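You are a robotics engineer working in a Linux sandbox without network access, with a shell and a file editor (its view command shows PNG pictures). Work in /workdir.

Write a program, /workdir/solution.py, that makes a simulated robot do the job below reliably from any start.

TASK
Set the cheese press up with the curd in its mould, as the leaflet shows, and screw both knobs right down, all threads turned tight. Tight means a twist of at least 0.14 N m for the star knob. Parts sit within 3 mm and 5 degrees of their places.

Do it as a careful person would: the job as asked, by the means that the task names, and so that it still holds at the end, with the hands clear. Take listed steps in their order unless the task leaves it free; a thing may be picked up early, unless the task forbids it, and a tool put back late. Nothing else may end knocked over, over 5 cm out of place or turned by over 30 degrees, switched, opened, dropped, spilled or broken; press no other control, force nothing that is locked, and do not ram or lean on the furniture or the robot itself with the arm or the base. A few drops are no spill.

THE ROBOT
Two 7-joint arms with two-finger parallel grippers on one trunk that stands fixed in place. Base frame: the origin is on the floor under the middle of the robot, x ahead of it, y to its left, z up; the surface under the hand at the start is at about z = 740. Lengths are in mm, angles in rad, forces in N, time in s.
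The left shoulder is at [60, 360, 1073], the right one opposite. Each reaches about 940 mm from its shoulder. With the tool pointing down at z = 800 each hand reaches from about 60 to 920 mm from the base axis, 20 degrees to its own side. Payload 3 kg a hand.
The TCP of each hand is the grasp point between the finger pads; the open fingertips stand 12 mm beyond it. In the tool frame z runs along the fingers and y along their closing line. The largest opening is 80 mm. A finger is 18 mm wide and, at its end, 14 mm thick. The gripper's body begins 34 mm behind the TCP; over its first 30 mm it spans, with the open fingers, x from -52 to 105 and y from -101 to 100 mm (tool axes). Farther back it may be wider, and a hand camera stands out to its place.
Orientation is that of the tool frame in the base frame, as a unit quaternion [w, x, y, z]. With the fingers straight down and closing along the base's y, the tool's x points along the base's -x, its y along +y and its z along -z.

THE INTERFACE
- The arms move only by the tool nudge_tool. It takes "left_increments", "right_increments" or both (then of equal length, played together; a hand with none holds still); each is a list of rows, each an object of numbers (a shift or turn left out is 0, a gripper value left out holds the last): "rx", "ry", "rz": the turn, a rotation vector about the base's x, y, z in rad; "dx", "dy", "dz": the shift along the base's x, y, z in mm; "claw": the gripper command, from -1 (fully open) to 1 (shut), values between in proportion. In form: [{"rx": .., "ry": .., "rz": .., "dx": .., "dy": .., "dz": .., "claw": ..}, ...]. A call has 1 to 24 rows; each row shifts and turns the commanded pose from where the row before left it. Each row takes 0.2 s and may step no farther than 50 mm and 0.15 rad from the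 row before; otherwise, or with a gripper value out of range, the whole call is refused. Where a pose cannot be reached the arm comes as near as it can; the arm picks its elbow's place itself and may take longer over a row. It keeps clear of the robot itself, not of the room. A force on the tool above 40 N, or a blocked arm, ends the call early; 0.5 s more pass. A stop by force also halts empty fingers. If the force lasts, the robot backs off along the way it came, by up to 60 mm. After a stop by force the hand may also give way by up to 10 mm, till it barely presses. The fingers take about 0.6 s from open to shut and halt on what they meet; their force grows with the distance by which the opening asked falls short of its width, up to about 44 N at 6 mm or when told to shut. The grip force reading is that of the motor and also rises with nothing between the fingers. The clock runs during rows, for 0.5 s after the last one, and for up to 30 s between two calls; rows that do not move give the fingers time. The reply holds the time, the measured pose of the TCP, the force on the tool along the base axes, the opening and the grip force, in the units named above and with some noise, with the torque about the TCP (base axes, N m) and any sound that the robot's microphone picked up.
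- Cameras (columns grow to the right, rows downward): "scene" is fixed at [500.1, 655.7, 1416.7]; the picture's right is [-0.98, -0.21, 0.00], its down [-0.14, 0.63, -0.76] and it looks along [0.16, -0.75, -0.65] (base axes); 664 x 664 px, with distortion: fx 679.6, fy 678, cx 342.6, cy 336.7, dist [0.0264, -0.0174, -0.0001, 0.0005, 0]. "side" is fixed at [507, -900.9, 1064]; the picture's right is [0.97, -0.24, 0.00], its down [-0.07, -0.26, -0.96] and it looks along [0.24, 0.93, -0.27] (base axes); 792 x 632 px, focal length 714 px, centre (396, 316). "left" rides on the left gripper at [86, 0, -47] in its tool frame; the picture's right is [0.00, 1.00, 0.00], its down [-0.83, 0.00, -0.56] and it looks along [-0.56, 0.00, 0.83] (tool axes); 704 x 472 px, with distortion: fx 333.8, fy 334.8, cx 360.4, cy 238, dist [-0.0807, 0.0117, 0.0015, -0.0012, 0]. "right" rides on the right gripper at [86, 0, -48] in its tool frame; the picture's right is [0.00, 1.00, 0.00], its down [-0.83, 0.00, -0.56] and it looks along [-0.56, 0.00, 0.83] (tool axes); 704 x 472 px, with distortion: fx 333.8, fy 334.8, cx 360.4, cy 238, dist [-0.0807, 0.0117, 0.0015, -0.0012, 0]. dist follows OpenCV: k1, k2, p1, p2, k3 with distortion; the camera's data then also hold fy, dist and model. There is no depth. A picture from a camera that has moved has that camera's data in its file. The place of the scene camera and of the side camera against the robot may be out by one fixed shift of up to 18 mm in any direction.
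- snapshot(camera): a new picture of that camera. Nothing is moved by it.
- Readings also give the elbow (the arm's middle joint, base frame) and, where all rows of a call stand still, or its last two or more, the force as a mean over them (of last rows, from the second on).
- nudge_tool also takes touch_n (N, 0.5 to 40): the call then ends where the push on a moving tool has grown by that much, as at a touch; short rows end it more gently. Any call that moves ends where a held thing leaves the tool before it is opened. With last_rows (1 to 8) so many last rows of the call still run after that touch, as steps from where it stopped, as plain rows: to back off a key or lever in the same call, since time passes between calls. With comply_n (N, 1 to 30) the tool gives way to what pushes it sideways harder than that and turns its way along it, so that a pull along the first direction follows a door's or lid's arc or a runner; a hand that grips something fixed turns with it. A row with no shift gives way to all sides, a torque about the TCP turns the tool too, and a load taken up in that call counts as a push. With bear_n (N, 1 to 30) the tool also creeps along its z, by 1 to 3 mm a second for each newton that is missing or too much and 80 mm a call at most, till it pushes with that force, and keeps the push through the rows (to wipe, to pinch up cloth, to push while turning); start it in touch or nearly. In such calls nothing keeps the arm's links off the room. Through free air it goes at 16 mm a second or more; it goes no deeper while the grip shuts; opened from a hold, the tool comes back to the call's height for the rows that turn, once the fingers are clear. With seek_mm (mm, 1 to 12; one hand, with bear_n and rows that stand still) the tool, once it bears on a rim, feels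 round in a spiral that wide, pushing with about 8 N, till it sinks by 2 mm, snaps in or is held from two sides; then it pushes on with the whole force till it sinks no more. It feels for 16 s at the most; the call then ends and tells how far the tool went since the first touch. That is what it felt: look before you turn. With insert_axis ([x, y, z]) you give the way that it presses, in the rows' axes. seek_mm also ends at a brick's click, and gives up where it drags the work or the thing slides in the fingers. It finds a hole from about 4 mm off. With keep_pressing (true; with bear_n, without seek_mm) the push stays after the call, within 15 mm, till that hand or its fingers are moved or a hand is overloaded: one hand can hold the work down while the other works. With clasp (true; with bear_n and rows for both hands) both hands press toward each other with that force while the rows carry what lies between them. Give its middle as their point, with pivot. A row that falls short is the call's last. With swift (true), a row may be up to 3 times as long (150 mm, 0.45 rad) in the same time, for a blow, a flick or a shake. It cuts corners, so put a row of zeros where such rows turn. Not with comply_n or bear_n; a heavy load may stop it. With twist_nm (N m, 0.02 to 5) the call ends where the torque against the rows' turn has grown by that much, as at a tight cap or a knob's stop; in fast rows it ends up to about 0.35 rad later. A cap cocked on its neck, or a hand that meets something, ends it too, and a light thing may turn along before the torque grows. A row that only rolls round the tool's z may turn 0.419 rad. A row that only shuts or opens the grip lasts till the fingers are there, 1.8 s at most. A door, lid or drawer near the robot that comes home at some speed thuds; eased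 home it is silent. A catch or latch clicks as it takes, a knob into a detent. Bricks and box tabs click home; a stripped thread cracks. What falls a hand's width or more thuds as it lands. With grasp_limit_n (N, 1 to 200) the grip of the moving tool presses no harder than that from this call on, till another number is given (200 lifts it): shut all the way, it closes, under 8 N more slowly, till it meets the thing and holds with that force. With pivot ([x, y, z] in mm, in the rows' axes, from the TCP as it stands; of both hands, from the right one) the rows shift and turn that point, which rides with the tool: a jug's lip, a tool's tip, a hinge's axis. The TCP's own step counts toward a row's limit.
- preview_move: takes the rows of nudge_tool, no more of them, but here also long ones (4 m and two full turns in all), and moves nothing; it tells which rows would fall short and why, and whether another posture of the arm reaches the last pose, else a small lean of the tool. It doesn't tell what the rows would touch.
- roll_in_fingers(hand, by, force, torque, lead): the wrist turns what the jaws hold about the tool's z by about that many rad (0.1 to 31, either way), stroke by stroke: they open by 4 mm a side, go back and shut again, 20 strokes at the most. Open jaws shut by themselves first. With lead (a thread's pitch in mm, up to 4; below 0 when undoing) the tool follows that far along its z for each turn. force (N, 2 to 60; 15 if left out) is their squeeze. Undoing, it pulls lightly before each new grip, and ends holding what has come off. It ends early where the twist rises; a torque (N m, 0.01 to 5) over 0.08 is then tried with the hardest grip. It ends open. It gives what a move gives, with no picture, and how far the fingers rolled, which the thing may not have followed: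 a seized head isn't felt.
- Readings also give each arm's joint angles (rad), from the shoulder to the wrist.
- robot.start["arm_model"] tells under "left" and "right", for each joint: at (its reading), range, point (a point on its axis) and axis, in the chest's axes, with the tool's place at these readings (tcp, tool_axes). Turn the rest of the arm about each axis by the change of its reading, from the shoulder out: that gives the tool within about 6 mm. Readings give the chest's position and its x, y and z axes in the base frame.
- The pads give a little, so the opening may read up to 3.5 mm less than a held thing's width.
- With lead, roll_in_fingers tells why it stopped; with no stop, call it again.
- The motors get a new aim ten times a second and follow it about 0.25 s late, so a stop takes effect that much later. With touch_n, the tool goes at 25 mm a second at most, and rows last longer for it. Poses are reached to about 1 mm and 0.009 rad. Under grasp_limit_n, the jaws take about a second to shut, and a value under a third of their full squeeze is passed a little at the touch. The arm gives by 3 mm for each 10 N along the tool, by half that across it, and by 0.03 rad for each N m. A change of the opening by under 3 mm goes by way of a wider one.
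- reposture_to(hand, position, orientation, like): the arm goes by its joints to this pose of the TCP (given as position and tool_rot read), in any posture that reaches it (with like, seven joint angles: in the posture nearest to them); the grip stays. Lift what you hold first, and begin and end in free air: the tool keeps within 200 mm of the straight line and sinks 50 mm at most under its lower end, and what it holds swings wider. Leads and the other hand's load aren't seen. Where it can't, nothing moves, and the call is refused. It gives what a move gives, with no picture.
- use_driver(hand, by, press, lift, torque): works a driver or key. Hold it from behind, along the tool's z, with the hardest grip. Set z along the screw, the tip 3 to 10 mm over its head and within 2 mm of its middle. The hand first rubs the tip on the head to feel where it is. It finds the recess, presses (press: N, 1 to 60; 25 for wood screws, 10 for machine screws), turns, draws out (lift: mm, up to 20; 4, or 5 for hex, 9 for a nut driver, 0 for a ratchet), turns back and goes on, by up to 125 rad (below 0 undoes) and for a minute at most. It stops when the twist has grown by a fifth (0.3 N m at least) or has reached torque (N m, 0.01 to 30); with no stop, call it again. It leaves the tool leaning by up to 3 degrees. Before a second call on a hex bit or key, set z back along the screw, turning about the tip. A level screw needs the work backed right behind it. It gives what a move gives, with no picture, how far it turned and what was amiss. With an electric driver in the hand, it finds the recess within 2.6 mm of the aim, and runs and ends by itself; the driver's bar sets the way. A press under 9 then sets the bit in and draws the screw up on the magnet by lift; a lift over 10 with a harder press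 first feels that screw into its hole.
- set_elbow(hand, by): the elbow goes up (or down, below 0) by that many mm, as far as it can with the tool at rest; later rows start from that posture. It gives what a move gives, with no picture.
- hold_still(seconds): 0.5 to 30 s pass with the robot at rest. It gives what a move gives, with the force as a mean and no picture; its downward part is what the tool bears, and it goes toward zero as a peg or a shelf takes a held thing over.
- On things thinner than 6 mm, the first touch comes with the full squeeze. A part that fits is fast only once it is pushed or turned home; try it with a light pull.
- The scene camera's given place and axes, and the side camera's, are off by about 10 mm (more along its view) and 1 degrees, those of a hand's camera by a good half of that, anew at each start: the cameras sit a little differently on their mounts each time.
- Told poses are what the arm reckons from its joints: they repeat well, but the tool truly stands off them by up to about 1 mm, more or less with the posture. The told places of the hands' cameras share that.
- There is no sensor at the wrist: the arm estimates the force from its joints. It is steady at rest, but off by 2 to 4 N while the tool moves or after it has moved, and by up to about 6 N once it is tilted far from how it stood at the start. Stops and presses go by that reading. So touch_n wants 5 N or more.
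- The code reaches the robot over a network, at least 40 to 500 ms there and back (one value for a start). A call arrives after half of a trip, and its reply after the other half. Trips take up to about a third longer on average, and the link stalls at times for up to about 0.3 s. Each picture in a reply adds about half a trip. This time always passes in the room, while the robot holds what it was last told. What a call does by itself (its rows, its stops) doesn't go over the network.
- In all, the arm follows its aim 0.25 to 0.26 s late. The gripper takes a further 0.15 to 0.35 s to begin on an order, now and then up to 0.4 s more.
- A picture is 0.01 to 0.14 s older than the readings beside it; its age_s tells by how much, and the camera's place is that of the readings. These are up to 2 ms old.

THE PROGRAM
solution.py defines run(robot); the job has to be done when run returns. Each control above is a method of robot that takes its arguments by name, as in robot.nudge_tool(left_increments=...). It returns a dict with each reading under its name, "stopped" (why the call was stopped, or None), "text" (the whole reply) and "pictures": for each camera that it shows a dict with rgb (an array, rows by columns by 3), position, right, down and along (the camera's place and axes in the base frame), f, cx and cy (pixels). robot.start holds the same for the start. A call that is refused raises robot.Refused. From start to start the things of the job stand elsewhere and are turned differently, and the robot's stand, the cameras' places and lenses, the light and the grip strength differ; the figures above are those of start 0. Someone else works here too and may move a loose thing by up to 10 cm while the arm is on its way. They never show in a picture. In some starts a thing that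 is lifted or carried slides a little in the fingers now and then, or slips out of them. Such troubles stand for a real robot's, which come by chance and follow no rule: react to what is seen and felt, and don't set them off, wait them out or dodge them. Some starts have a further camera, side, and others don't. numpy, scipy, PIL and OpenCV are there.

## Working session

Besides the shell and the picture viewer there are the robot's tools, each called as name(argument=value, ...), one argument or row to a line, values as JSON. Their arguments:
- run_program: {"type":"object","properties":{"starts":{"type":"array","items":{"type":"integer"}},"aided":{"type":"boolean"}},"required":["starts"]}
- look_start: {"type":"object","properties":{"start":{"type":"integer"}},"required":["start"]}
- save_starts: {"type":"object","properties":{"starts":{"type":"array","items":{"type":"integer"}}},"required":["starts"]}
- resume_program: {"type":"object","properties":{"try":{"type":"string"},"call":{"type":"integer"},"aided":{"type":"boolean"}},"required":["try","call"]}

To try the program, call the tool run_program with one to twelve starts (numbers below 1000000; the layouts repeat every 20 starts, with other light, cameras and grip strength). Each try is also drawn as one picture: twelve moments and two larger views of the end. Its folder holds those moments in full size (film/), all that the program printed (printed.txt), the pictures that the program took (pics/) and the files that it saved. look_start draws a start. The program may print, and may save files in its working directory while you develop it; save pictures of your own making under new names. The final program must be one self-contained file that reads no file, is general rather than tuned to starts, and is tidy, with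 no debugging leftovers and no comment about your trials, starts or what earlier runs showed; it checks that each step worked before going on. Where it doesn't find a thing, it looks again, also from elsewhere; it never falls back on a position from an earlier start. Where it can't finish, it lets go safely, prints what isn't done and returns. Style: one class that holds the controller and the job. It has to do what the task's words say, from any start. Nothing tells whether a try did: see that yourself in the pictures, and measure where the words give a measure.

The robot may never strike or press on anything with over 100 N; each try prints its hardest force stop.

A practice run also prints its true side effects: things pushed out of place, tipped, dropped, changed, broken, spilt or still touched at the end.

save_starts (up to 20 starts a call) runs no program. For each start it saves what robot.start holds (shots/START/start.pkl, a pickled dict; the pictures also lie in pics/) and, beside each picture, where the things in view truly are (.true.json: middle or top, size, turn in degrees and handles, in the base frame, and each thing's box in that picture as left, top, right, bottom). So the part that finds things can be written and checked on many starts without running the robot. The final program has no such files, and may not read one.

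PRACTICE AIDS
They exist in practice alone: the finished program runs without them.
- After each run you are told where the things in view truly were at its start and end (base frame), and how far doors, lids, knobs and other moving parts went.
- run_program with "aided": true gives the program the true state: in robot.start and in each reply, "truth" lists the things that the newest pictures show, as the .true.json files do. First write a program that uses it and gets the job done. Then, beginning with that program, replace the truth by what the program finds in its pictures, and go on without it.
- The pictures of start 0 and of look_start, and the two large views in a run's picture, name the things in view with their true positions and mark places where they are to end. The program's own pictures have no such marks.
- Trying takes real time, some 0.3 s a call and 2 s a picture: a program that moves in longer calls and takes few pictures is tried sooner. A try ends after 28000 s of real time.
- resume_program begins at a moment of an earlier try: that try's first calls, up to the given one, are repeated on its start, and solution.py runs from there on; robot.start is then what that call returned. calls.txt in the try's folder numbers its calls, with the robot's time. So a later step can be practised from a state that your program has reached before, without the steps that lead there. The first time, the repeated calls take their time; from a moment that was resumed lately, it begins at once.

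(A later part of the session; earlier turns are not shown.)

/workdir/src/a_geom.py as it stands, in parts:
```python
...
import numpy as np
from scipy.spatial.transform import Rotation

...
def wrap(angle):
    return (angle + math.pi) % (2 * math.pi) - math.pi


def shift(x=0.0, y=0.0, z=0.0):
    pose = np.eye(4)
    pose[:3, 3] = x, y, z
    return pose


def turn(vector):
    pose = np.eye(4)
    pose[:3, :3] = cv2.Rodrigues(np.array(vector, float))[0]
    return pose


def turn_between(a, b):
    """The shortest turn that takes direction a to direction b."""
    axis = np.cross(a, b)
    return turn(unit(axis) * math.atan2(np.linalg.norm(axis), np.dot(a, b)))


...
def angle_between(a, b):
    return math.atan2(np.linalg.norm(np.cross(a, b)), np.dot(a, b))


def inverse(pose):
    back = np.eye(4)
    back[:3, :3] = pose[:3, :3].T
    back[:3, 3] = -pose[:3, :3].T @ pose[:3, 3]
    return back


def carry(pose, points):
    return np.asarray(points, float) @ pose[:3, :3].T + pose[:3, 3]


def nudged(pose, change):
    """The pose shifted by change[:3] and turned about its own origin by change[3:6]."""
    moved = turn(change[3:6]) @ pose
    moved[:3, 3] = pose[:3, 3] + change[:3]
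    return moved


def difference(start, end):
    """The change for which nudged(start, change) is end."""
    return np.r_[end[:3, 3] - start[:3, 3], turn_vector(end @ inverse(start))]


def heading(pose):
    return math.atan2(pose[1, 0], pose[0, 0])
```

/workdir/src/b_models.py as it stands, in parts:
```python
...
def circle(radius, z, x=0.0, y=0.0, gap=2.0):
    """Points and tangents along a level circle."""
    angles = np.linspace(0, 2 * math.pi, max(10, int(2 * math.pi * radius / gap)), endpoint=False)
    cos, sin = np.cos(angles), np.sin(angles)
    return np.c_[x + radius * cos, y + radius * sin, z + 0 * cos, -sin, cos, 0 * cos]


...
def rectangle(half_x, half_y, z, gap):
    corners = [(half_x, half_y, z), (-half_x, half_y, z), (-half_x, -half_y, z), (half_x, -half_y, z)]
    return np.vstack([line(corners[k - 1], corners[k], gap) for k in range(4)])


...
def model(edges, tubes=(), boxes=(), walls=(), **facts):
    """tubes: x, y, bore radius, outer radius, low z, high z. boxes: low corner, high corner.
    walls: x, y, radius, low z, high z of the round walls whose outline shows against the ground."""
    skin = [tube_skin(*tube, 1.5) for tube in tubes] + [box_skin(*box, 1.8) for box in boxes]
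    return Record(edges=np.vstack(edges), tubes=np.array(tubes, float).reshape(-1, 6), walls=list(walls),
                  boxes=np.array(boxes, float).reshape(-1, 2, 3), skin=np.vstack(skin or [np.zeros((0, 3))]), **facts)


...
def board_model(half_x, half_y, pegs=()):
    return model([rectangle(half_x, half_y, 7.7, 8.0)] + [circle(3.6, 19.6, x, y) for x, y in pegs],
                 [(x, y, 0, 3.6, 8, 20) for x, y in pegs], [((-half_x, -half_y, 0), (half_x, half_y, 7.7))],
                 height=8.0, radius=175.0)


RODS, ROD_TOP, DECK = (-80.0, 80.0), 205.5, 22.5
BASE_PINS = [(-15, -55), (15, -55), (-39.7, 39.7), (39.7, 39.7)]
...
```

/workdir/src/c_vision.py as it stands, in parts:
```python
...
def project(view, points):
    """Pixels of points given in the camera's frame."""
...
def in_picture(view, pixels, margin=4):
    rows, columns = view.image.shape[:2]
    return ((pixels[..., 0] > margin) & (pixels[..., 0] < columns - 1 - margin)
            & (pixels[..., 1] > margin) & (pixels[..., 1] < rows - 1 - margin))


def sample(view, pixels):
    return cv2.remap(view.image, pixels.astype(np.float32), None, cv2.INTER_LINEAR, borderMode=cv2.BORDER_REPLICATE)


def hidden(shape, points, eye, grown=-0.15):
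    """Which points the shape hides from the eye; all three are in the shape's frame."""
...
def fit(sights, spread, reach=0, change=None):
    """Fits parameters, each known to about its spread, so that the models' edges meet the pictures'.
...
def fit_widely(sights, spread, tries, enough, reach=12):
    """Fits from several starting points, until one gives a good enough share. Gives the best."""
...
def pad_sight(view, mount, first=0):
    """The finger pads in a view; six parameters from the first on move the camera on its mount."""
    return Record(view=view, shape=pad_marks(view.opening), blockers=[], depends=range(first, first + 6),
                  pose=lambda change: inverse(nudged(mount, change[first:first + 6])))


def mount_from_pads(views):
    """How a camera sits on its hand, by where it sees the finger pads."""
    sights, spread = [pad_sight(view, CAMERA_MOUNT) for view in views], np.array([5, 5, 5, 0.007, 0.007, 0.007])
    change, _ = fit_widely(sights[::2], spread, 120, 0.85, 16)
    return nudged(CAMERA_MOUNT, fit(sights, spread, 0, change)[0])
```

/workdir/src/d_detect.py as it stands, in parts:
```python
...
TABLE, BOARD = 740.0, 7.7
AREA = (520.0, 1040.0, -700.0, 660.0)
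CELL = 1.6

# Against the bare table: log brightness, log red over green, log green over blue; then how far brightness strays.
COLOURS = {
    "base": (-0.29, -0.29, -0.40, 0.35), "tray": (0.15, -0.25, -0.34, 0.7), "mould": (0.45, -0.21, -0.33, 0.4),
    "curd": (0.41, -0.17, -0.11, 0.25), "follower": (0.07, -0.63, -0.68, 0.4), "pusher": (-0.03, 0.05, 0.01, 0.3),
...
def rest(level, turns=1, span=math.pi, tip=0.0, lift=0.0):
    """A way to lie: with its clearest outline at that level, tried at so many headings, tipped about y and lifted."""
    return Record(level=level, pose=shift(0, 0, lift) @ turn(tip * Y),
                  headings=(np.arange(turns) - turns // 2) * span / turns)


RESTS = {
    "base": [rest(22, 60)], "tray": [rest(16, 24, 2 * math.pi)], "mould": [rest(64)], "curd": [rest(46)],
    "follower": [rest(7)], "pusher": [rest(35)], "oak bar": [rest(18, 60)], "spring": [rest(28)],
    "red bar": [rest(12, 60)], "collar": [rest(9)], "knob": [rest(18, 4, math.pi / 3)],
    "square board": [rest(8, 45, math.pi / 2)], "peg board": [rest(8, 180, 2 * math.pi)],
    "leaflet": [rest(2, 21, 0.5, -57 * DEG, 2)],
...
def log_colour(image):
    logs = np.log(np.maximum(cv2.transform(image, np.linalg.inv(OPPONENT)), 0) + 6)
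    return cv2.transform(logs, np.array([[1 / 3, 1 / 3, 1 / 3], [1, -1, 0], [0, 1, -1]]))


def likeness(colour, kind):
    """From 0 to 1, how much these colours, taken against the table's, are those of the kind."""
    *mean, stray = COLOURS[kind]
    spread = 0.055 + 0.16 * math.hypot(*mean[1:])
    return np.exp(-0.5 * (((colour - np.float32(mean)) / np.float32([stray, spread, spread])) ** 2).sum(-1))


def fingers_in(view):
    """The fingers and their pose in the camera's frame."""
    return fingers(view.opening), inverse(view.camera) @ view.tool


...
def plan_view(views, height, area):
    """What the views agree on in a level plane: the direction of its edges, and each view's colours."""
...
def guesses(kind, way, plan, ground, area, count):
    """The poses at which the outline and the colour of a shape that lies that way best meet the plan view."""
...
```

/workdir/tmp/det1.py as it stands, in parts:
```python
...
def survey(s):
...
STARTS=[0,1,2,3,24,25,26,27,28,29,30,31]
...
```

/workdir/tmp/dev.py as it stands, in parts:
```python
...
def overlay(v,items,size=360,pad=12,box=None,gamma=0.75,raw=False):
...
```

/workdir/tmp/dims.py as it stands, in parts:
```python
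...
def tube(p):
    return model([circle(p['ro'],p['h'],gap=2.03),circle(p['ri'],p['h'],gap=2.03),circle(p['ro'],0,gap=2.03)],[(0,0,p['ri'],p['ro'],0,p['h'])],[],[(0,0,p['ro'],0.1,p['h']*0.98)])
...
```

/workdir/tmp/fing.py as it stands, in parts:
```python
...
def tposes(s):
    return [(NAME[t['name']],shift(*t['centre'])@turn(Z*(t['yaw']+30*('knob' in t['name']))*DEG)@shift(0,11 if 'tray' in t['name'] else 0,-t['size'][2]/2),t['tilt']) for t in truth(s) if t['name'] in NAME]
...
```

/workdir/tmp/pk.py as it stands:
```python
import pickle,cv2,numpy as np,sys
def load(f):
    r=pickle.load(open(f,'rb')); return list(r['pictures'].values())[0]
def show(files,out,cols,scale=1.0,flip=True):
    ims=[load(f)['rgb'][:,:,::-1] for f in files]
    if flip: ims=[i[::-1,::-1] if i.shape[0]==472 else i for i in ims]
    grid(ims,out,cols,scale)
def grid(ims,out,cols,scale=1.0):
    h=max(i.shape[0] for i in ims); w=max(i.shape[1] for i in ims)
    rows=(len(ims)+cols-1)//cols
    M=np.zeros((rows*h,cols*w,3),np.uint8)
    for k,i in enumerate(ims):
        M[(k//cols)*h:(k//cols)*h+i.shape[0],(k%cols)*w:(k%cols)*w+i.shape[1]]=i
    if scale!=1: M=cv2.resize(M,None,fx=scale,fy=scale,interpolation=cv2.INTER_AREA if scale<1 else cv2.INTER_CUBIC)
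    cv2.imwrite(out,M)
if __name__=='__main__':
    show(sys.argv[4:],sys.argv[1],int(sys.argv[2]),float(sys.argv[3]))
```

```bash
cd /workdir && python3 - <<'EOF'
p='/workdir/src/c_vision.py'; s=open(p).read()
s=s.replace("np.array([5, 5, 5, 0.007, 0.007, 0.007])","np.array([6, 6, 6, 0.007, 0.007, 0.007])").replace("spread, 120, 0.85, 16","spread, 400, 0.85, 16")
open(p,'w').write(s)
p='/workdir/src/d_detect.py'; s=open(p).read()
s=s.replace('''"square board": [rest(8, 45, math.pi / 2)], "peg board": [rest(8, 180, 2 * math.pi)],''','''"square board": [rest(8, 30, math.pi / 2)], "peg board": [rest(8, 60)],''')
s+='''

def thing_sight(view, shape, pose, others=(), first=0):
    """A shape in a view, behind the fingers and other things; six parameters from the first on move it."""
    back = inverse(view.camera)
    blockers = [fingers_in(view)] + [(SHAPES[other.kind], back @ other.pose) for other in others]
    return Record(view=view, shape=shape, blockers=blockers, depends=range(first, first + 6),
                  pose=lambda change: back @ nudged(pose, change[first:first + 6]))


def showing(views, kind, pose):
    """The views that show this thing best."""
    def distance(view):
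        middle = carry(inverse(view.camera) @ pose, SHAPES[kind].height / 2 * Z)
        inside = middle[2] > 20 and in_picture(view, project(view, middle), -SHAPES[kind].radius / 2)
        return np.linalg.norm(middle) if inside else math.inf
    ranked = sorted(views, key=distance)
    return [view for view in ranked[:5] if distance(view) < min(650, 1.7 * distance(ranked[0]) + 150)]


def colour_share(sights, kind, change=np.zeros(6)):
    """How much the visible surface of the sighted thing has the colour of its kind."""
    shares = []
    for sight in sights:
        pose, shape = sight.pose(change), sight.shape
        skin = shape.skin[::len(shape.skin) // 300]
        points = carry(pose, skin[~hidden(shape, skin, inverse(pose)[:3, 3])])
        pixels = project(sight.view, points)
        keep = in_picture(sight.view, pixels) & (points[:, 2] > 20)
        for other, where in sight.blockers:
            keep &= ~hidden(other, carry(inverse(where), points), inverse(where)[:3, 3], 0.4)
        if keep.any():
            shares.append(likeness(log_colour(sample(sight.view, pixels[None, keep]))[0] - sight.view.table, kind))
    return float(np.concatenate(shares).mean()) if shares else 0.0


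def settle(kind, pose, views, others=(), slack=3.0, tilts=True):
    """Fits a thing to the views: lying level as guessed or, where that shows clearly better, leaning."""
    sights = [thing_sight(view, SHAPES[kind], pose, others) for view in showing(views, kind, pose)]
    spin = 0.0 if kind in ROUND and pose[2, 2] > 0.7 else min(0.15, 2 * slack / SHAPES[kind].radius)
    change, share = fit_widely(sights, np.array([slack, slack, 0.7, 0.003, 0.003, spin]), 2, 0.8)
    if tilts:
        lean = min(0.15, 9 / SHAPES[kind].radius)
        leaning = fit_widely(sights, np.array([slack, slack, 4, lean, lean, spin]), 5, max(0.8, share))
        if leaning[1] > share + 0.04:
            change, share = leaning
    colour = colour_share(sights, kind, change)
    return Record(kind=kind, pose=nudged(pose, change), share=share, colour=colour, score=share * math.sqrt(colour))


def overlap(thing, other):
    """Whether two things would stand in the same place."""
    gap = np.linalg.norm(carry(thing.pose, SHAPES[thing.kind].height / 2 * Z)
                         - carry(other.pose, SHAPES[other.kind].height / 2 * Z))
    return gap < min(20, max(SHAPES[thing.kind].radius, SHAPES[other.kind].radius))


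def detect(kind, views, plans, area=AREA, others=()):
    """The likeliest things of a kind in the views, best first. plans keeps the plan views for the next call."""
    loose, found = kind in PARTS, []
    for way, ground in itertools.product(RESTS[kind], (0, BOARD) if loose else (0,)):
        height = TABLE + 4 * round((ground + way.level) / 4)
        if height not in plans:
            plans[height] = plan_view(views, height, area)
        found += guesses(kind, way, plans[height], TABLE + ground, area, 4 if loose else 2)
    found.sort(key=lambda guess: -guess[0])
    things = [settle(kind, pose, views, others, tilts=loose) for score, pose in found if score > 0.45 * found[0][0]]
    kept = list(others)
    for thing in sorted(things, key=lambda thing: -thing.score):
        if not any(overlap(thing, other) for other in kept):
            kept.append(thing)
    return kept[len(others):]


def face_pins(thing, views):
    """Turns a base or a peg board round if its pins show better at the other side."""
    shape = SHAPES[thing.kind]
    pins = model([circle(r, z, x, y, 1.0) for x, y, _, r, low, high in shape.tubes if y for z in (low, high - 1)],
                 [tube for tube in shape.tubes if tube[1]])
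    poses = [thing.pose, thing.pose @ turn(math.pi * Z)]
    shares = [fit([thing_sight(view, pins, pose) for view in showing(views, thing.kind, pose)],
                  [0.5, 0.5, 0.5, 0, 0, 0])[1] for pose in poses]
    thing.pose = poses[int(np.argmax(shares))]
    return shares


def adjust(views, mounts, things):
    """Fits the cameras' mounts and the things' poses together to all views, and gives the mounts."""
    first = {hand: 6 * k for k, hand in enumerate(mounts)}
    sights = [pad_sight(view, mounts[view.hand], first[view.hand]) for view in views]
    for place, thing in zip(itertools.count(6 * len(mounts), 6), things):
        for view in showing(views, thing.kind, thing.pose):
            def pose(change, view=view, thing=thing, place=place):
                camera = view.tool @ nudged(mounts[view.hand], change[first[view.hand]:][:6])
                return inverse(camera) @ nudged(thing.pose, change[place:place + 6])
            sights.append(Record(view=view, shape=SHAPES[thing.kind], blockers=[fingers_in(view)], pose=pose,
                                 depends=np.r_[first[view.hand] + np.arange(6), place + np.arange(6)]))
    spreads = [[1, 1, 1, 0.008, 0.008, 0.008]] * len(mounts)
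    spreads += [[2, 2, 0.7, 0.002, 0.002, 0 if thing.kind in ROUND else 0.01] for thing in things]
    changes = fit(sights, np.ravel(spreads))[0].reshape(-1, 6)
    for thing, change in zip(things, changes[len(mounts):]):
        thing.pose = nudged(thing.pose, change)
    return {hand: nudged(mounts[hand], change) for hand, change in zip(mounts, changes)}
'''
s=s.replace('''CELL = 1.6
''','''CELL = 1.6
PARTS = {"tray": 1, "mould": 1, "curd": 1, "follower": 1, "pusher": 1, "oak bar": 1, "spring": 2, "red bar": 1,
         "collar": 2, "knob": 2}
ROUND = ("mould", "curd", "follower", "pusher", "spring", "collar")
''')
open(p,'w').write(s)
EOF
cat > tmp/det2.py <<'EOF'
from det1 import *
def find_all(V):
    P={}; M={v.hand:inverse(v.tool)@v.camera for v in V}
    base=detect('base',V,P)[0]; fp=face_pins(base,V); R={'base':[base]}
    for kind in RESTS:
        if kind!='base': R[kind]=detect(kind,V,P,others=[base])
    fp+=face_pins(R['peg board'][0],V)
    things=[t for k in R for t in R[k][:PARTS.get(k,1)]]
    M=adjust(V,M,[t for t in things if t.kind!='leaflet' and t.share>0.5])
    for v in V: v.camera=v.tool@M[v.hand]
    return R,M,fp
if __name__=='__main__':
  for s in [int(a) for a in sys.argv[1:]] or STARTS:
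    t0=time.time(); V=survey(s); TP=tposes(s); out=[]
    R,M,fp=find_all(V); pickle.dump((R,M),open(f'tmp/found{s}.pkl','wb'))
    for k in R:
        n=PARTS.get(k,1); o=k[:4]
        for t in R[k][:n]:
            c=carry(t.pose,[0,-11*(k=='tray'),0])+t.pose[:3,2]*{'base':103,'peg board':10}.get(k,SHAPES[k].height/2)
            TT=[(np.linalg.norm((carry(T,[0,-11*(k=='tray'),{'base':103,'peg board':10}.get(k,SHAPES[k].height/2)])-c)),T,tl) for kk,T,tl in TP if kk==k]
            o+=f" {100*t.share:.0f},{100*t.colour:.0f}"
            if TT:
                e,T,tl=min(TT,key=lambda e:e[0]); te=angle_between(t.pose[:3,2],Z)/DEG-tl; ye=wrap((heading(t.pose)-heading(T))*{'knob':6,'oak bar':2,'red bar':2,'square board':4}.get(k,1))/{'knob':6,'oak bar':2,'red bar':2,'square board':4}.get(k,1)/DEG
                if e>1.6 or abs(te)>2.5 or (k not in ROUND and abs(ye)>(5 if k=='knob' else 1.5)): o+=f"!e{e:.1f}t{te:.0f}/{tl}y{ye:.0f}"
        if len(R[k])>n: o+=f"({100*R[k][n].share:.0f},{100*R[k][n].colour:.0f})"
        out.append(o)
    print(s,'%.0fs'%(time.time()-t0),np.round(fp,2),' '.join(out),flush=True)
EOF
(python3 tmp/det2.py 0 1 2 3 24 25 > tmp/o1.txt 2>&1 &  python3 tmp/det2.py 26 27 28 29 30 31 > tmp/o2.txt 2>&1; wait; cat tmp/o1.txt tmp/o2.txt)
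```

```text
0 80s [0.03 0.61 0.21 0.4 ] base 73,76 tray 76,70 moul 71,74 curd 60,54 foll 70,66 push 73,36 oak  74,60(52,52) spri 74,42 76,39 red  85,51(61,45) coll 77,24 74,25 knob 78,34 73,34(26,63) squa 79,67!e1.9t0/0y0(40,57) peg  70,30!e1.1t0/0y-180(45,51) leaf 69,57(67,57)
1 75s [0.05 0.71 0.19 0.4 ] base 68,72 tray 75,74 moul 69,75 curd 60,61 foll 70,69 push 62,42 oak  72,59 spri 73,45 63,44 red  79,46(59,44) coll 69,21 64,23 knob 65,34 61,33 squa 80,39(49,44) peg  53,34!e0.5t0/0y-180(46,26) leaf 71,60(67,62)
2 82s [0.65 0.08 0.2  0.42] base 72,73 tray 67,67 moul 60,77 curd 50,58 foll 68,68 push 72,41 oak  72,57(52,60) spri 73,46 70,40 red  81,47(55,41) coll 72,28 71,26!e0.9t3/0y111 knob 72,33 69,35 squa 69,46(51,74) peg  72,32(42,25) leaf 72,60(65,65)
3 86s [0.7  0.12 0.22 0.48] base 75,69 tray 70,59(34,52) moul 65,79 curd 59,55 foll 71,69 push 64,40(25,53) oak  70,58(46,59) spri 79,36 76,38 red  86,45(58,39) coll 73,26 73,23 knob 74,32 72,30 squa 75,57(49,44) peg  72,23!e1.1t0/0y180(54,20) leaf 75,60(70,59)
24 88s [0.62 0.07 0.17 0.18] base 60,72 tray 72,58!e1.7t-0/7y0(31,70) moul 68,68 curd 66,48 foll 61,65 push 63,24!e1.6t1/0y46 oak  65,43(51,43) spri 73,50!e1.5t4/0y107 62,40(36,18) red  58,28!e3.8t12/0y1(45,29) coll 58,26 60,25 knob 62,39!e1.8t5/0y-0 61,36 squa 67,58(46,61) peg  53,34!e1.3t0/0y180(42,21) leaf 57,58(51,57)
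25 76s [0.58 0.12 0.28 0.49] base 63,69 tray 67,67 moul 64,69 curd 49,51 foll 66,68 push 64,35 oak  69,59(44,55) spri 74,33 70,33 red  78,43(56,37) coll 80,33!e6.8t10/0y-157 70,24 knob 73,31 64,34(31,58) squa 68,54(54,52) peg  64,28!e0.9t0/0y-180(55,25) leaf 78,62(67,64)
26 81s [0.63 0.1  0.24 0.07] base 66,72 tray 59,67 moul 40,77!e4.2t-11/12y102(30,75) curd 50,62 foll 71,70 push 69,28(32,81) oak  76,68(47,71) spri 76,39!e3.1t0/0y-178 66,42 red  84,41!e2.1t0/0y-0(62,40) coll 80,30!e1.6t1/0y-52 67,26 knob 67,37 74,31!e7.2t0/0y1 squa 66,62(44,61) peg  67,28!e2.3t0/0y0(38,22) leaf 65,61(54,64)
27 68s [0.71 0.06 0.28 0.3 ] base 72,64 tray 71,69 moul 67,70 curd 60,55 foll 78,61 push 68,39 oak  71,59 spri 78,39 77,40 red  80,49(55,46) coll 73,26!e1.9t0/0y-85 67,26 knob 70,33 70,34 squa 75,62(41,46) peg  68,27!e0.6t0/0y-180(41,33) leaf 64,59(59,57)
28 83s [0.05 0.66 0.16 0.14] base 71,72 tray 77,64 moul 75,72 curd 64,57 foll 79,63 push 83,32 oak  64,55(43,58) spri 76,35 74,35 red  83,49(58,48) coll 74,26 70,28!e0.7t3/0y-129 knob 76,31 72,32 squa 79,51(50,49) peg  69,28(42,52) leaf 74,62(72,63)
29 89s [0.68 0.04 0.22 0.37] base 70,75 tray 70,58(31,66) moul 67,71 curd 61,57 foll 66,68 push 66,27(28,51) oak  70,56 spri 69,50 67,35 red  75,48(50,43) coll 76,28 68,26 knob 68,36 70,29!e1.2t-3/6y-1 squa 69,48(54,40) peg  65,24!e1.5t0/0y-180(40,18) leaf 60,54(59,53)
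30 94s [0.1  0.65 0.2  0.19] base 62,70 tray 64,62(27,65) moul 60,74 curd 51,49 foll 66,67 push 60,40 oak  64,31(32,43) spri 68,45 69,42 red  73,46(47,43) coll 68,29!e0.4t3/0y-19 66,24!e0.2t4/0y-30 knob 69,33 65,36 squa 67,58(49,69) peg  68,16(40,45) leaf 74,63(63,63)
31 72s [0.07 0.73 0.25 0.4 ] base 71,72 tray 77,56!e2.1t0/5y-0(34,58) moul 72,74 curd 61,59 foll 73,68 push 68,40(27,71) oak  70,41(47,48) spri 75,43 70,42 red  82,47(52,40) coll 74,22 68,23 knob 68,39 67,36 squa 72,53(54,69) peg  72,30(47,41) leaf 76,56(63,61)
```

```bash
cd /workdir && cat > tmp/z.py <<'EOF'
from det1 import *
ims=[]
for s,k,i in((26,'knob',1),(26,'mould',0),(25,'collar',0),(24,'red bar',0),(24,'peg board',0)):
    V=survey(s); R,M=pickle.load(open(f'tmp/found{s}.pkl','rb'))
    for v in V: v.camera=v.tool@M[v.hand]
    t=R[k][i]; W=showing(V,k,t.pose); print(s,k,t.pose[:3,3],[v.f[-10:] for v in W])
    for v in (W+W+W+W)[:4]: ims.append(overlay(v,[(SHAPES[k],inverse(v.camera)@t.pose,[fingers_in(v)])],290))
grid(ims,'tmp/m1.png',4)
EOF
python3 tmp/z.py
```

```text
26 knob [ 621.04  -493.437  746.634] ['right3.pkl']
26 mould [866.078  95.353 741.921] ['/left2.pkl', 'right0.pkl', '/left0.pkl', '/left1.pkl', 'right1.pkl']
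25 collar [ 558.369 -517.587  733.175] ['right3.pkl']
24 red bar [ 565.157 -394.173  743.873] ['right3.pkl', 'right1.pkl', 'right0.pkl', '/left0.pkl']
24 peg board [ 750.597 -315.67   739.081] ['right2.pkl', 'right1.pkl', 'right3.pkl', 'right0.pkl', '/left0.pkl']
```

View /workdir/tmp/m1.png

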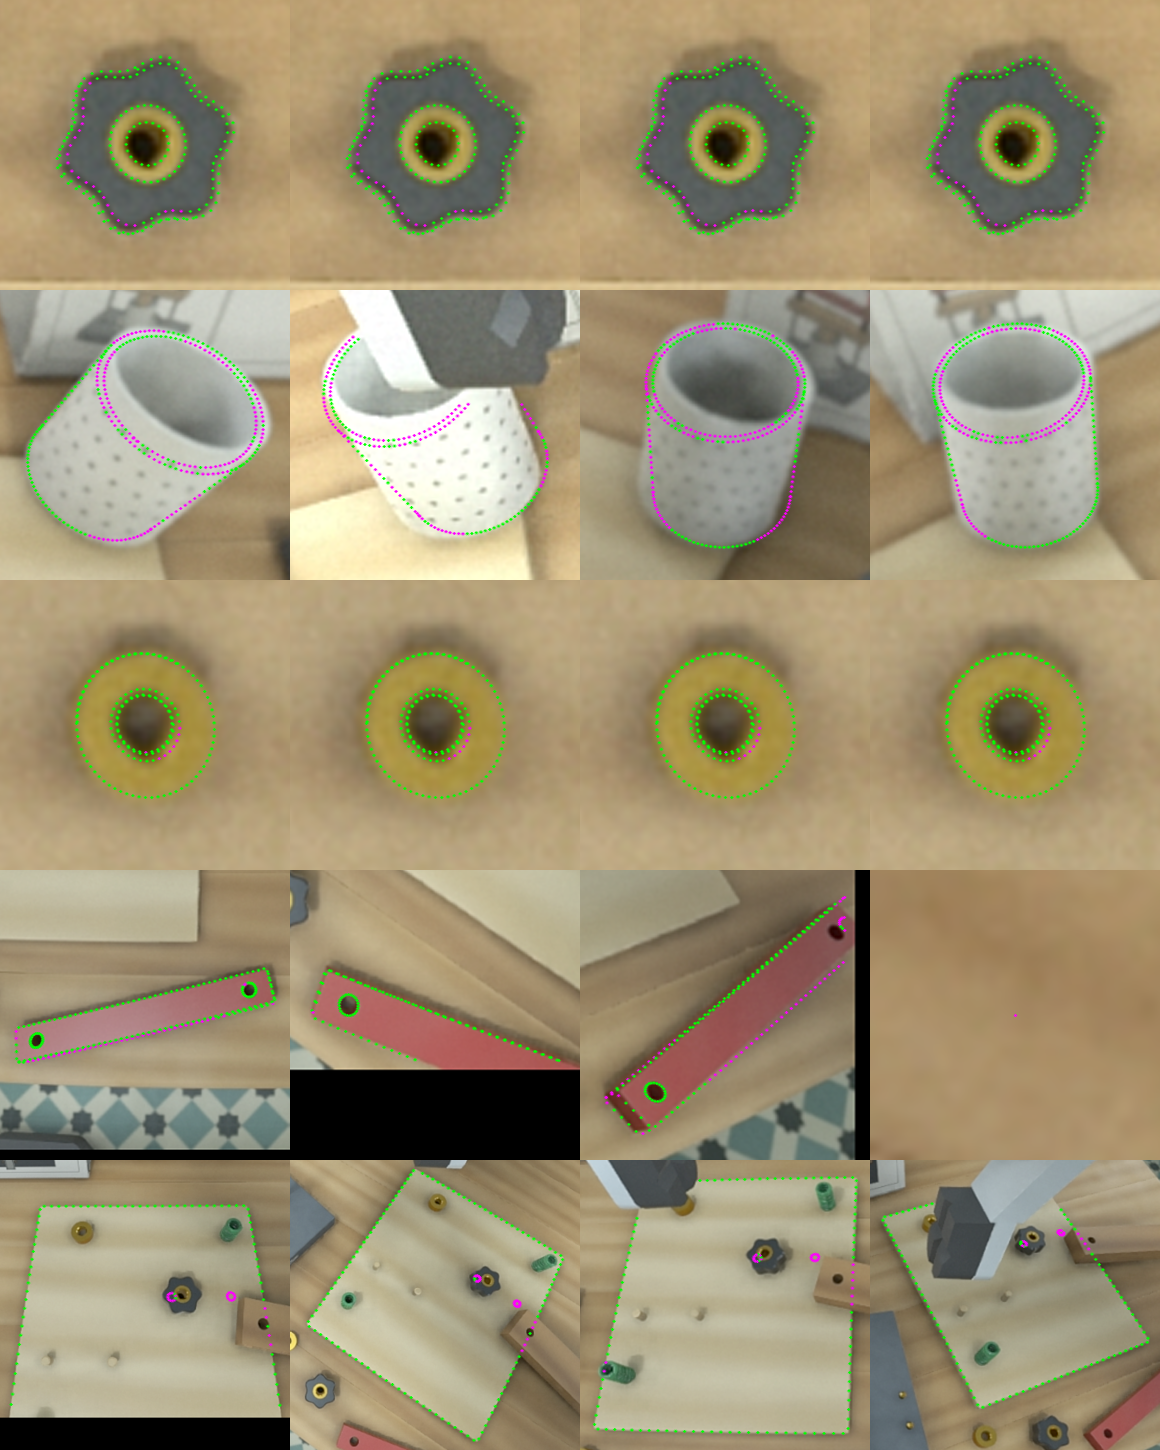

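```bash
cd /workdir && python3 - <<'EOF'
p='/workdir/src/d_detect.py'; s=open(p).read()
a=s.index('def settle('); b=s.index('def overlap')
s=s[:a]+'''def ground_under(points, others):
    """The height of the table, a board or the base's plate at these points."""
    heights = np.full(len(points), TABLE)
    for other in others:
        if other.kind in GROUNDS:
            (_, high), = SHAPES[other.kind].boxes
            inside = (np.abs(carry(inverse(other.pose), points)[:, :2]) < high[:2]).all(1)
            heights[inside] = np.maximum(heights[inside], TABLE + high[2])
    return heights


def resting(kind, way, pose, others, sway):
    """How a thing that lies that way, with its outline about where the pose has it, rests on the ground.
    Over an edge it tips as if its weight were shifted by sway."""
    seen = carry(pose @ inverse(way.pose), way.level * Z)
    level = turn(heading(pose @ inverse(way.pose)) * Z)
    skin = carry(level @ way.pose, SHAPES[kind].skin[::3])
    skin, lean = skin[skin[:, 2] < skin[:, 2].min() + 8], np.eye(4)
    lowest = skin[:, 2].min()
    for _ in range(2):
        foot = seen - way.level * lean[:3, 2]
        needed = ground_under(skin + foot, others) - skin[:, 2] + lowest
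        plane = linprog([1, *sway], -np.c_[np.ones(len(skin)), skin[:, :2]], -needed,
                        bounds=[(None, None), (-0.55, 0.55), (-0.55, 0.55)]).x
        lean = turn_between(Z, [-plane[1], -plane[2], 1])
    return shift(*(seen - way.level * lean[:3, 2])[:2], plane[0]) @ lean @ level @ way.pose


def way_of(kind, pose):
    return min(RESTS[kind], key=lambda way: abs(way.pose[2, 2] - pose[2, 2]))


def settle(kind, pose, views, others=(), slack=3.0):
    """Fits a thing to the views: resting on the ground or, where that shows clearly better, leaning freely."""
    shape, views, seeds = SHAPES[kind], showing(views, kind, pose), []
    for sway in ((0, 0), (4, 4), (-4, 4), (-4, -4), (4, -4)) if kind in PARTS else ():
        seed = resting(kind, way_of(kind, pose), pose, others, sway)
        if all(np.abs(difference(seed, other)[2:] * (0.5, 30, 30, 0)).max() > 1 for other in seeds):
            seeds.append(seed)
    spin = 0.0 if kind in ROUND and pose[2, 2] > 0.7 else min(0.15, 2 * slack / shape.radius)
    blockers, tried = [other for other in others if other.kind == "base"], []

    def attempt(seed, rise, lean, tries, handicap):
        sights = [thing_sight(view, shape, seed, blockers) for view in views]
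        change, share = fit_widely(sights, np.array([slack, slack, rise, lean, lean, spin]), tries, 0.62)
        tried.append((share - handicap, share, nudged(seed, change)))

    for seed in seeds or [pose]:
        leaning = seed[2, 2] < 0.9995 and kind in PARTS
        attempt(seed, *((1.2, 0.03) if leaning else (0.7, 0.003)), 2, 0.01 * len(tried))
    if kind in PARTS and 0.3 < max(entry[1] for entry in tried) < 0.6:
        attempt(max(tried, key=lambda entry: entry[0])[2], 4, min(0.15, 9 / shape.radius), 3, 0.1)
    _, share, pose = max(tried, key=lambda entry: entry[0])
    colour = colour_share([thing_sight(view, shape, pose, blockers) for view in views], kind)
    return Record(kind=kind, pose=pose, share=share, colour=colour, score=share * math.sqrt(colour))


'''+s[b:]
a=s.index('def overlap'); b=s.index('def face_pins')
s=s[:a]+'''def overlap(thing, other):
    """Whether two things would stand in the same place."""
    gap = np.linalg.norm(carry(thing.pose, SHAPES[thing.kind].height / 2 * Z)
                         - carry(other.pose, SHAPES[other.kind].height / 2 * Z))
    reach = min(20, max(SHAPES[thing.kind].radius, SHAPES[other.kind].radius))
    return gap < reach and (thing.kind in PARTS) == (other.kind in PARTS)


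def detect(kind, views, plans, count, area=AREA, others=()):
    """So many of the likeliest things of a kind in the views, best first, apart from the others.
    plans keeps the plan views for the next call."""
    found = []
    for way, ground in itertools.product(RESTS[kind], (0, BOARD) if kind in PARTS else (0,)):
        height = TABLE + 4 * round((ground + way.level) / 4)
        if height not in plans:
            plans[height] = plan_view(views, height, area)
        found += guesses(kind, way, plans[height], TABLE + ground, area, 4 if kind in PARTS else 1)
    things = []
    for likelihood, pose in sorted(found, key=lambda guess: -guess[0]):
        sure = [thing for thing in things if thing.share > 0.55 and thing.colour > 0.15]
        if len(sure) >= count or likelihood < 0.04:
            break
        if not any(overlap(Record(kind=kind, pose=pose), other) for other in [*sure, *others]):
            things.append(settle(kind, pose, views, others))
    kept = []
    for thing in sorted(things, key=lambda thing: -thing.score):
        if not any(overlap(thing, other) for other in [*kept, *others]):
            kept.append(thing)
    return kept[:count]


'''+s[b:]
s=s.replace('''def face_pins(thing, views):''','''def face_pins(thing, views, others=()):''').replace("thing_sight(view, pins, pose)","thing_sight(view, pins, pose, others)")
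s=s.replace('''ROUND = (''','''GROUNDS = ("base", "square board", "peg board")
ROUND = (''')
s=s.replace("def colour_share(sights, kind, change=np.zeros(6)):","def colour_share(sights, kind):").replace("pose, shape = sight.pose(change), sight.shape","pose, shape = sight.pose(np.zeros(6)), sight.shape")
open(p,'w').write(s)
p='/workdir/src/a_geom.py'; s=open(p).read()
s=s.replace("from scipy.spatial.transform","from scipy.optimize import linprog\nfrom scipy.spatial.transform")
open(p,'w').write(s)
p='/workdir/tmp/det2.py'; s=open(p).read()
a=s.index("    base=detect"); b=s.index("    things=[t for")
s=s[:a]+'''    R={}; O=[]
    for kind in (*GROUNDS,'leaflet',*PARTS):
        R[kind]=detect(kind,V,P,PARTS.get(kind,1),others=O); O+=R[kind]
    fp=face_pins(R['base'][0],V)+face_pins(R['peg board'][0],V,[t for t in O if t.kind in PARTS])
'''+s[b:]
s=s.replace('o+=f" {100*t.share:.0f},{100*t.colour:.0f}"','o+=f" {100*t.share:.0f}"').replace("'square board':4}","'square board':4,'peg board':2}")
open(p,'w').write(s)
EOF
export OMP_NUM_THREADS=1 OPENBLAS_NUM_THREADS=1
(python3 tmp/det2.py 0 1 2 3 24 25 > tmp/o1.txt 2>&1 &  python3 tmp/det2.py 26 27 28 29 30 31 > tmp/o2.txt 2>&1; wait; cat tmp/o1.txt tmp/o2.txt)
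```

```text
0 24s [0.03 0.61 0.21 0.  ] base 73 squa 79!e1.9t0/0y0 peg  70 leaf 69 tray 75 moul 71 curd 60 foll 70 push 73 oak  74 spri 74 76 red  85 coll 77 74 knob 78 73
1 22s [0.05 0.71 0.19 0.  ] base 68 squa 80 peg  53 leaf 71 tray 74 moul 69 curd 60 foll 70 push 61 oak  72 spri 73 63 red  79 coll 69 64 knob 65 61
2 24s [0.65 0.08 0.2  0.  ] base 72 squa 69 peg  72 leaf 72 tray 67 moul 60 curd 50 foll 68 push 72 oak  72 spri 73 70 red  81 coll 72 71 knob 71 69
3 22s [0.7  0.12 0.22 0.  ] base 75 squa 75 peg  72 leaf 75 tray 70 moul 65 curd 59 foll 71 push 64 oak  70 spri 79 76 red  86 coll 73 72 knob 74 72
24 25s [0.62 0.07 0.17 0.15] base 60 squa 67 peg  53 leaf 57 tray 72!e1.7t-0/7y0 moul 68 curd 66 foll 60 push 62!e1.6t0/0y46 oak  65 spri 71 62 red  54 coll 60 58 knob 62 61
25 25s [0.58 0.12 0.28 0.  ] base 63 squa 68 peg  64 leaf 78 tray 67 moul 64 curd 48 foll 66 push 64 oak  69 spri 74 70 red  79 coll 72 70 knob 73 64
26 25s [0.63 0.1  0.24 0.07] base 66 squa 66 peg  67!e2.4t0/0y0 leaf 65 tray 59 moul 61 curd 50 foll 71 push 69 oak  76 spri 76!e3.1t0/0y-178 66 red  84!e2.1t0/0y-0 coll 80 67 knob 67 73
27 24s [0.71 0.06 0.31 0.17] base 72 squa 75 peg  68 leaf 64 tray 71 moul 67 curd 60 foll 78 push 68 oak  71 spri 78 77 red  80 coll 73!e1.9t0/0y-85 67 knob 70 70
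28 22s [0.05 0.66 0.16 0.  ] base 71 squa 79 peg  69 leaf 74 tray 77 moul 75 curd 64 foll 79 push 83 oak  64 spri 76 74 red  83 coll 74 70 knob 76 72
29 22s [0.68 0.04 0.22 0.  ] base 70 squa 69 peg  65 leaf 60 tray 70 moul 67 curd 61 foll 66 push 66 oak  70 spri 68 67 red  75 coll 76 68 knob 68 69!e1.4t-6/6y-2
30 25s [0.1  0.65 0.22 0.16] base 62 squa 67 peg  68 leaf 74 tray 59!e1.9t-0/7y9 moul 60 curd 51 foll 66 push 60 oak  64 spri 68 68 red  73 coll 68 65 knob 69 65
31 21s [0.07 0.73 0.25 0.  ] base 71 squa 72 peg  72 leaf 76 tray 77!e2.1t0/5y-0 moul 72 curd 61 foll 72 push 67 oak  70 spri 74 70 red  82 coll 74 69 knob 68 67
```

```bash
cd /workdir
python3 - <<'EOF'
p='/workdir/src/b_models.py'; s=open(p).read()
s=s.replace('''    return model([rectangle(half_x, half_y, 7.7, 8.0)] + [circle(3.6, 19.6, x, y) for x, y in pegs],
                 [(x, y, 0, 3.6, 8, 20) for x, y in pegs], [((-half_x, -half_y, 0), (half_x, half_y, 7.7))],
                 height=8.0, radius=175.0)''','''    """The pegs are too faint to tell which way round a board lies, so they count at both sides."""
    return model([rectangle(half_x, half_y, 7.7, 8.0)], [(k * x, k * y, 0, 3.6, 8, 20) for x, y in pegs for k in (-1, 1)],
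                 [((-half_x, -half_y, 0), (half_x, half_y, 7.7))], height=8.0, radius=175.0)''')
open(p,'w').write(s)
p='/workdir/src/d_detect.py'; s=open(p).read()
a=s.index('def face_pins'); b=s.index('def adjust')
s=s[:a]+'''def face_pins(base, views):
    """Turns the base round if its pins show better at the other side."""
    pins = model([circle(2.9, z, x, y, 1.0) for x, y in BASE_PINS for z in (DECK, DECK + 7)],
                 [(x, y, 0, 2.9, DECK, DECK + 8) for x, y in BASE_PINS])
    base.pose = max((base.pose, base.pose @ turn(math.pi * Z)), key=lambda pose: fit(
        [thing_sight(view, pins, pose) for view in showing(views, "base", pose)], [0.5, 0.5, 0.5, 0, 0, 0])[1])


'''+s[b:]
open(p,'w').write(s)
p='/workdir/tmp/det2.py'; s=open(p).read()
s=s.replace("fp=face_pins(R['base'][0],V)+face_pins(R['peg board'][0],V,[t for t in O if t.kind in PARTS])","face_pins(R['base'][0],V); fp=[]")
open(p,'w').write(s)
EOF
cat > tmp/z.py <<'EOF'
from dev import *
st=pickle.load(open('shots/0/start.pkl','rb')); am=st['arm_model']
print(am.keys()); 
for h in('left','right'):
    a=am[h]; print(h,{k:v for k,v in a.items() if k!='joints'})
    for j in a['joints']: print('  ',j)
R=[]
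for f in sorted(glob.glob('runs/00[347]_start*/*.pkl')):
    r=pickle.load(open(f,'rb'))
    if 'read' in r:
        for h in('left','right'): R.append((h,r['read'][h+'_position'],r['read'][h+'_tool_rot'],r['read'][h+'_joint angles'],r['read'][h+'_elbow']))
pickle.dump(R,open('tmp/reads.pkl','wb')); print(len(R))
for r in R[::37]: print(r)
EOF
python3 tmp/z.py
```

```text
dict_keys(['left', 'right'])
left {'at': [0.35552, -0.16476, 0.09442, 2.19981, 0.01693, 1.10689, 0.44157], 'range': [[-2.86234, 2.86234], [-1.72788, 1.72788], [-2.86234, 2.86234], [0.10472, 3.03687], [-2.86234, 2.86234], [-0.57596, 3.12414], [-3.64774, 2.07694]], 'point': [[60.0, 360.0, 0.0], [60.0, 360.0, 0.0], [11.4, 378.0, 311.7], [84.6, 342.6, 325.2], [427.9, 179.0, 226.8], [427.9, 179.0, 226.8], [507.4, 141.5, 119.7]], 'axis': [[0.0, 0.0, -1.0], [0.348, 0.9375, 0.0], [0.1538, -0.0571, -0.9864], [0.4337, 0.9009, 0.0155], [-0.8084, 0.3814, 0.4483], [0.4269, 0.9043, 0.0004], [0.0008, -0.0008, 1.0]], 'slides': [False, False, False, False, False, False, False], 'tcp': [507.3, 141.6, 19.7], 'tool_axes': [[-1.0, -0.0005, 0.0008], [-0.0005, 1.0, 0.0008], [-0.0008, 0.0008, -1.0]]}Traceback (most recent call last):
  File "/workdir/tmp/z.py", line 6, in <module>
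    for j in a['joints']: print('  ',j)
             ~^^^^^^^^^^
KeyError: 'joints'
```

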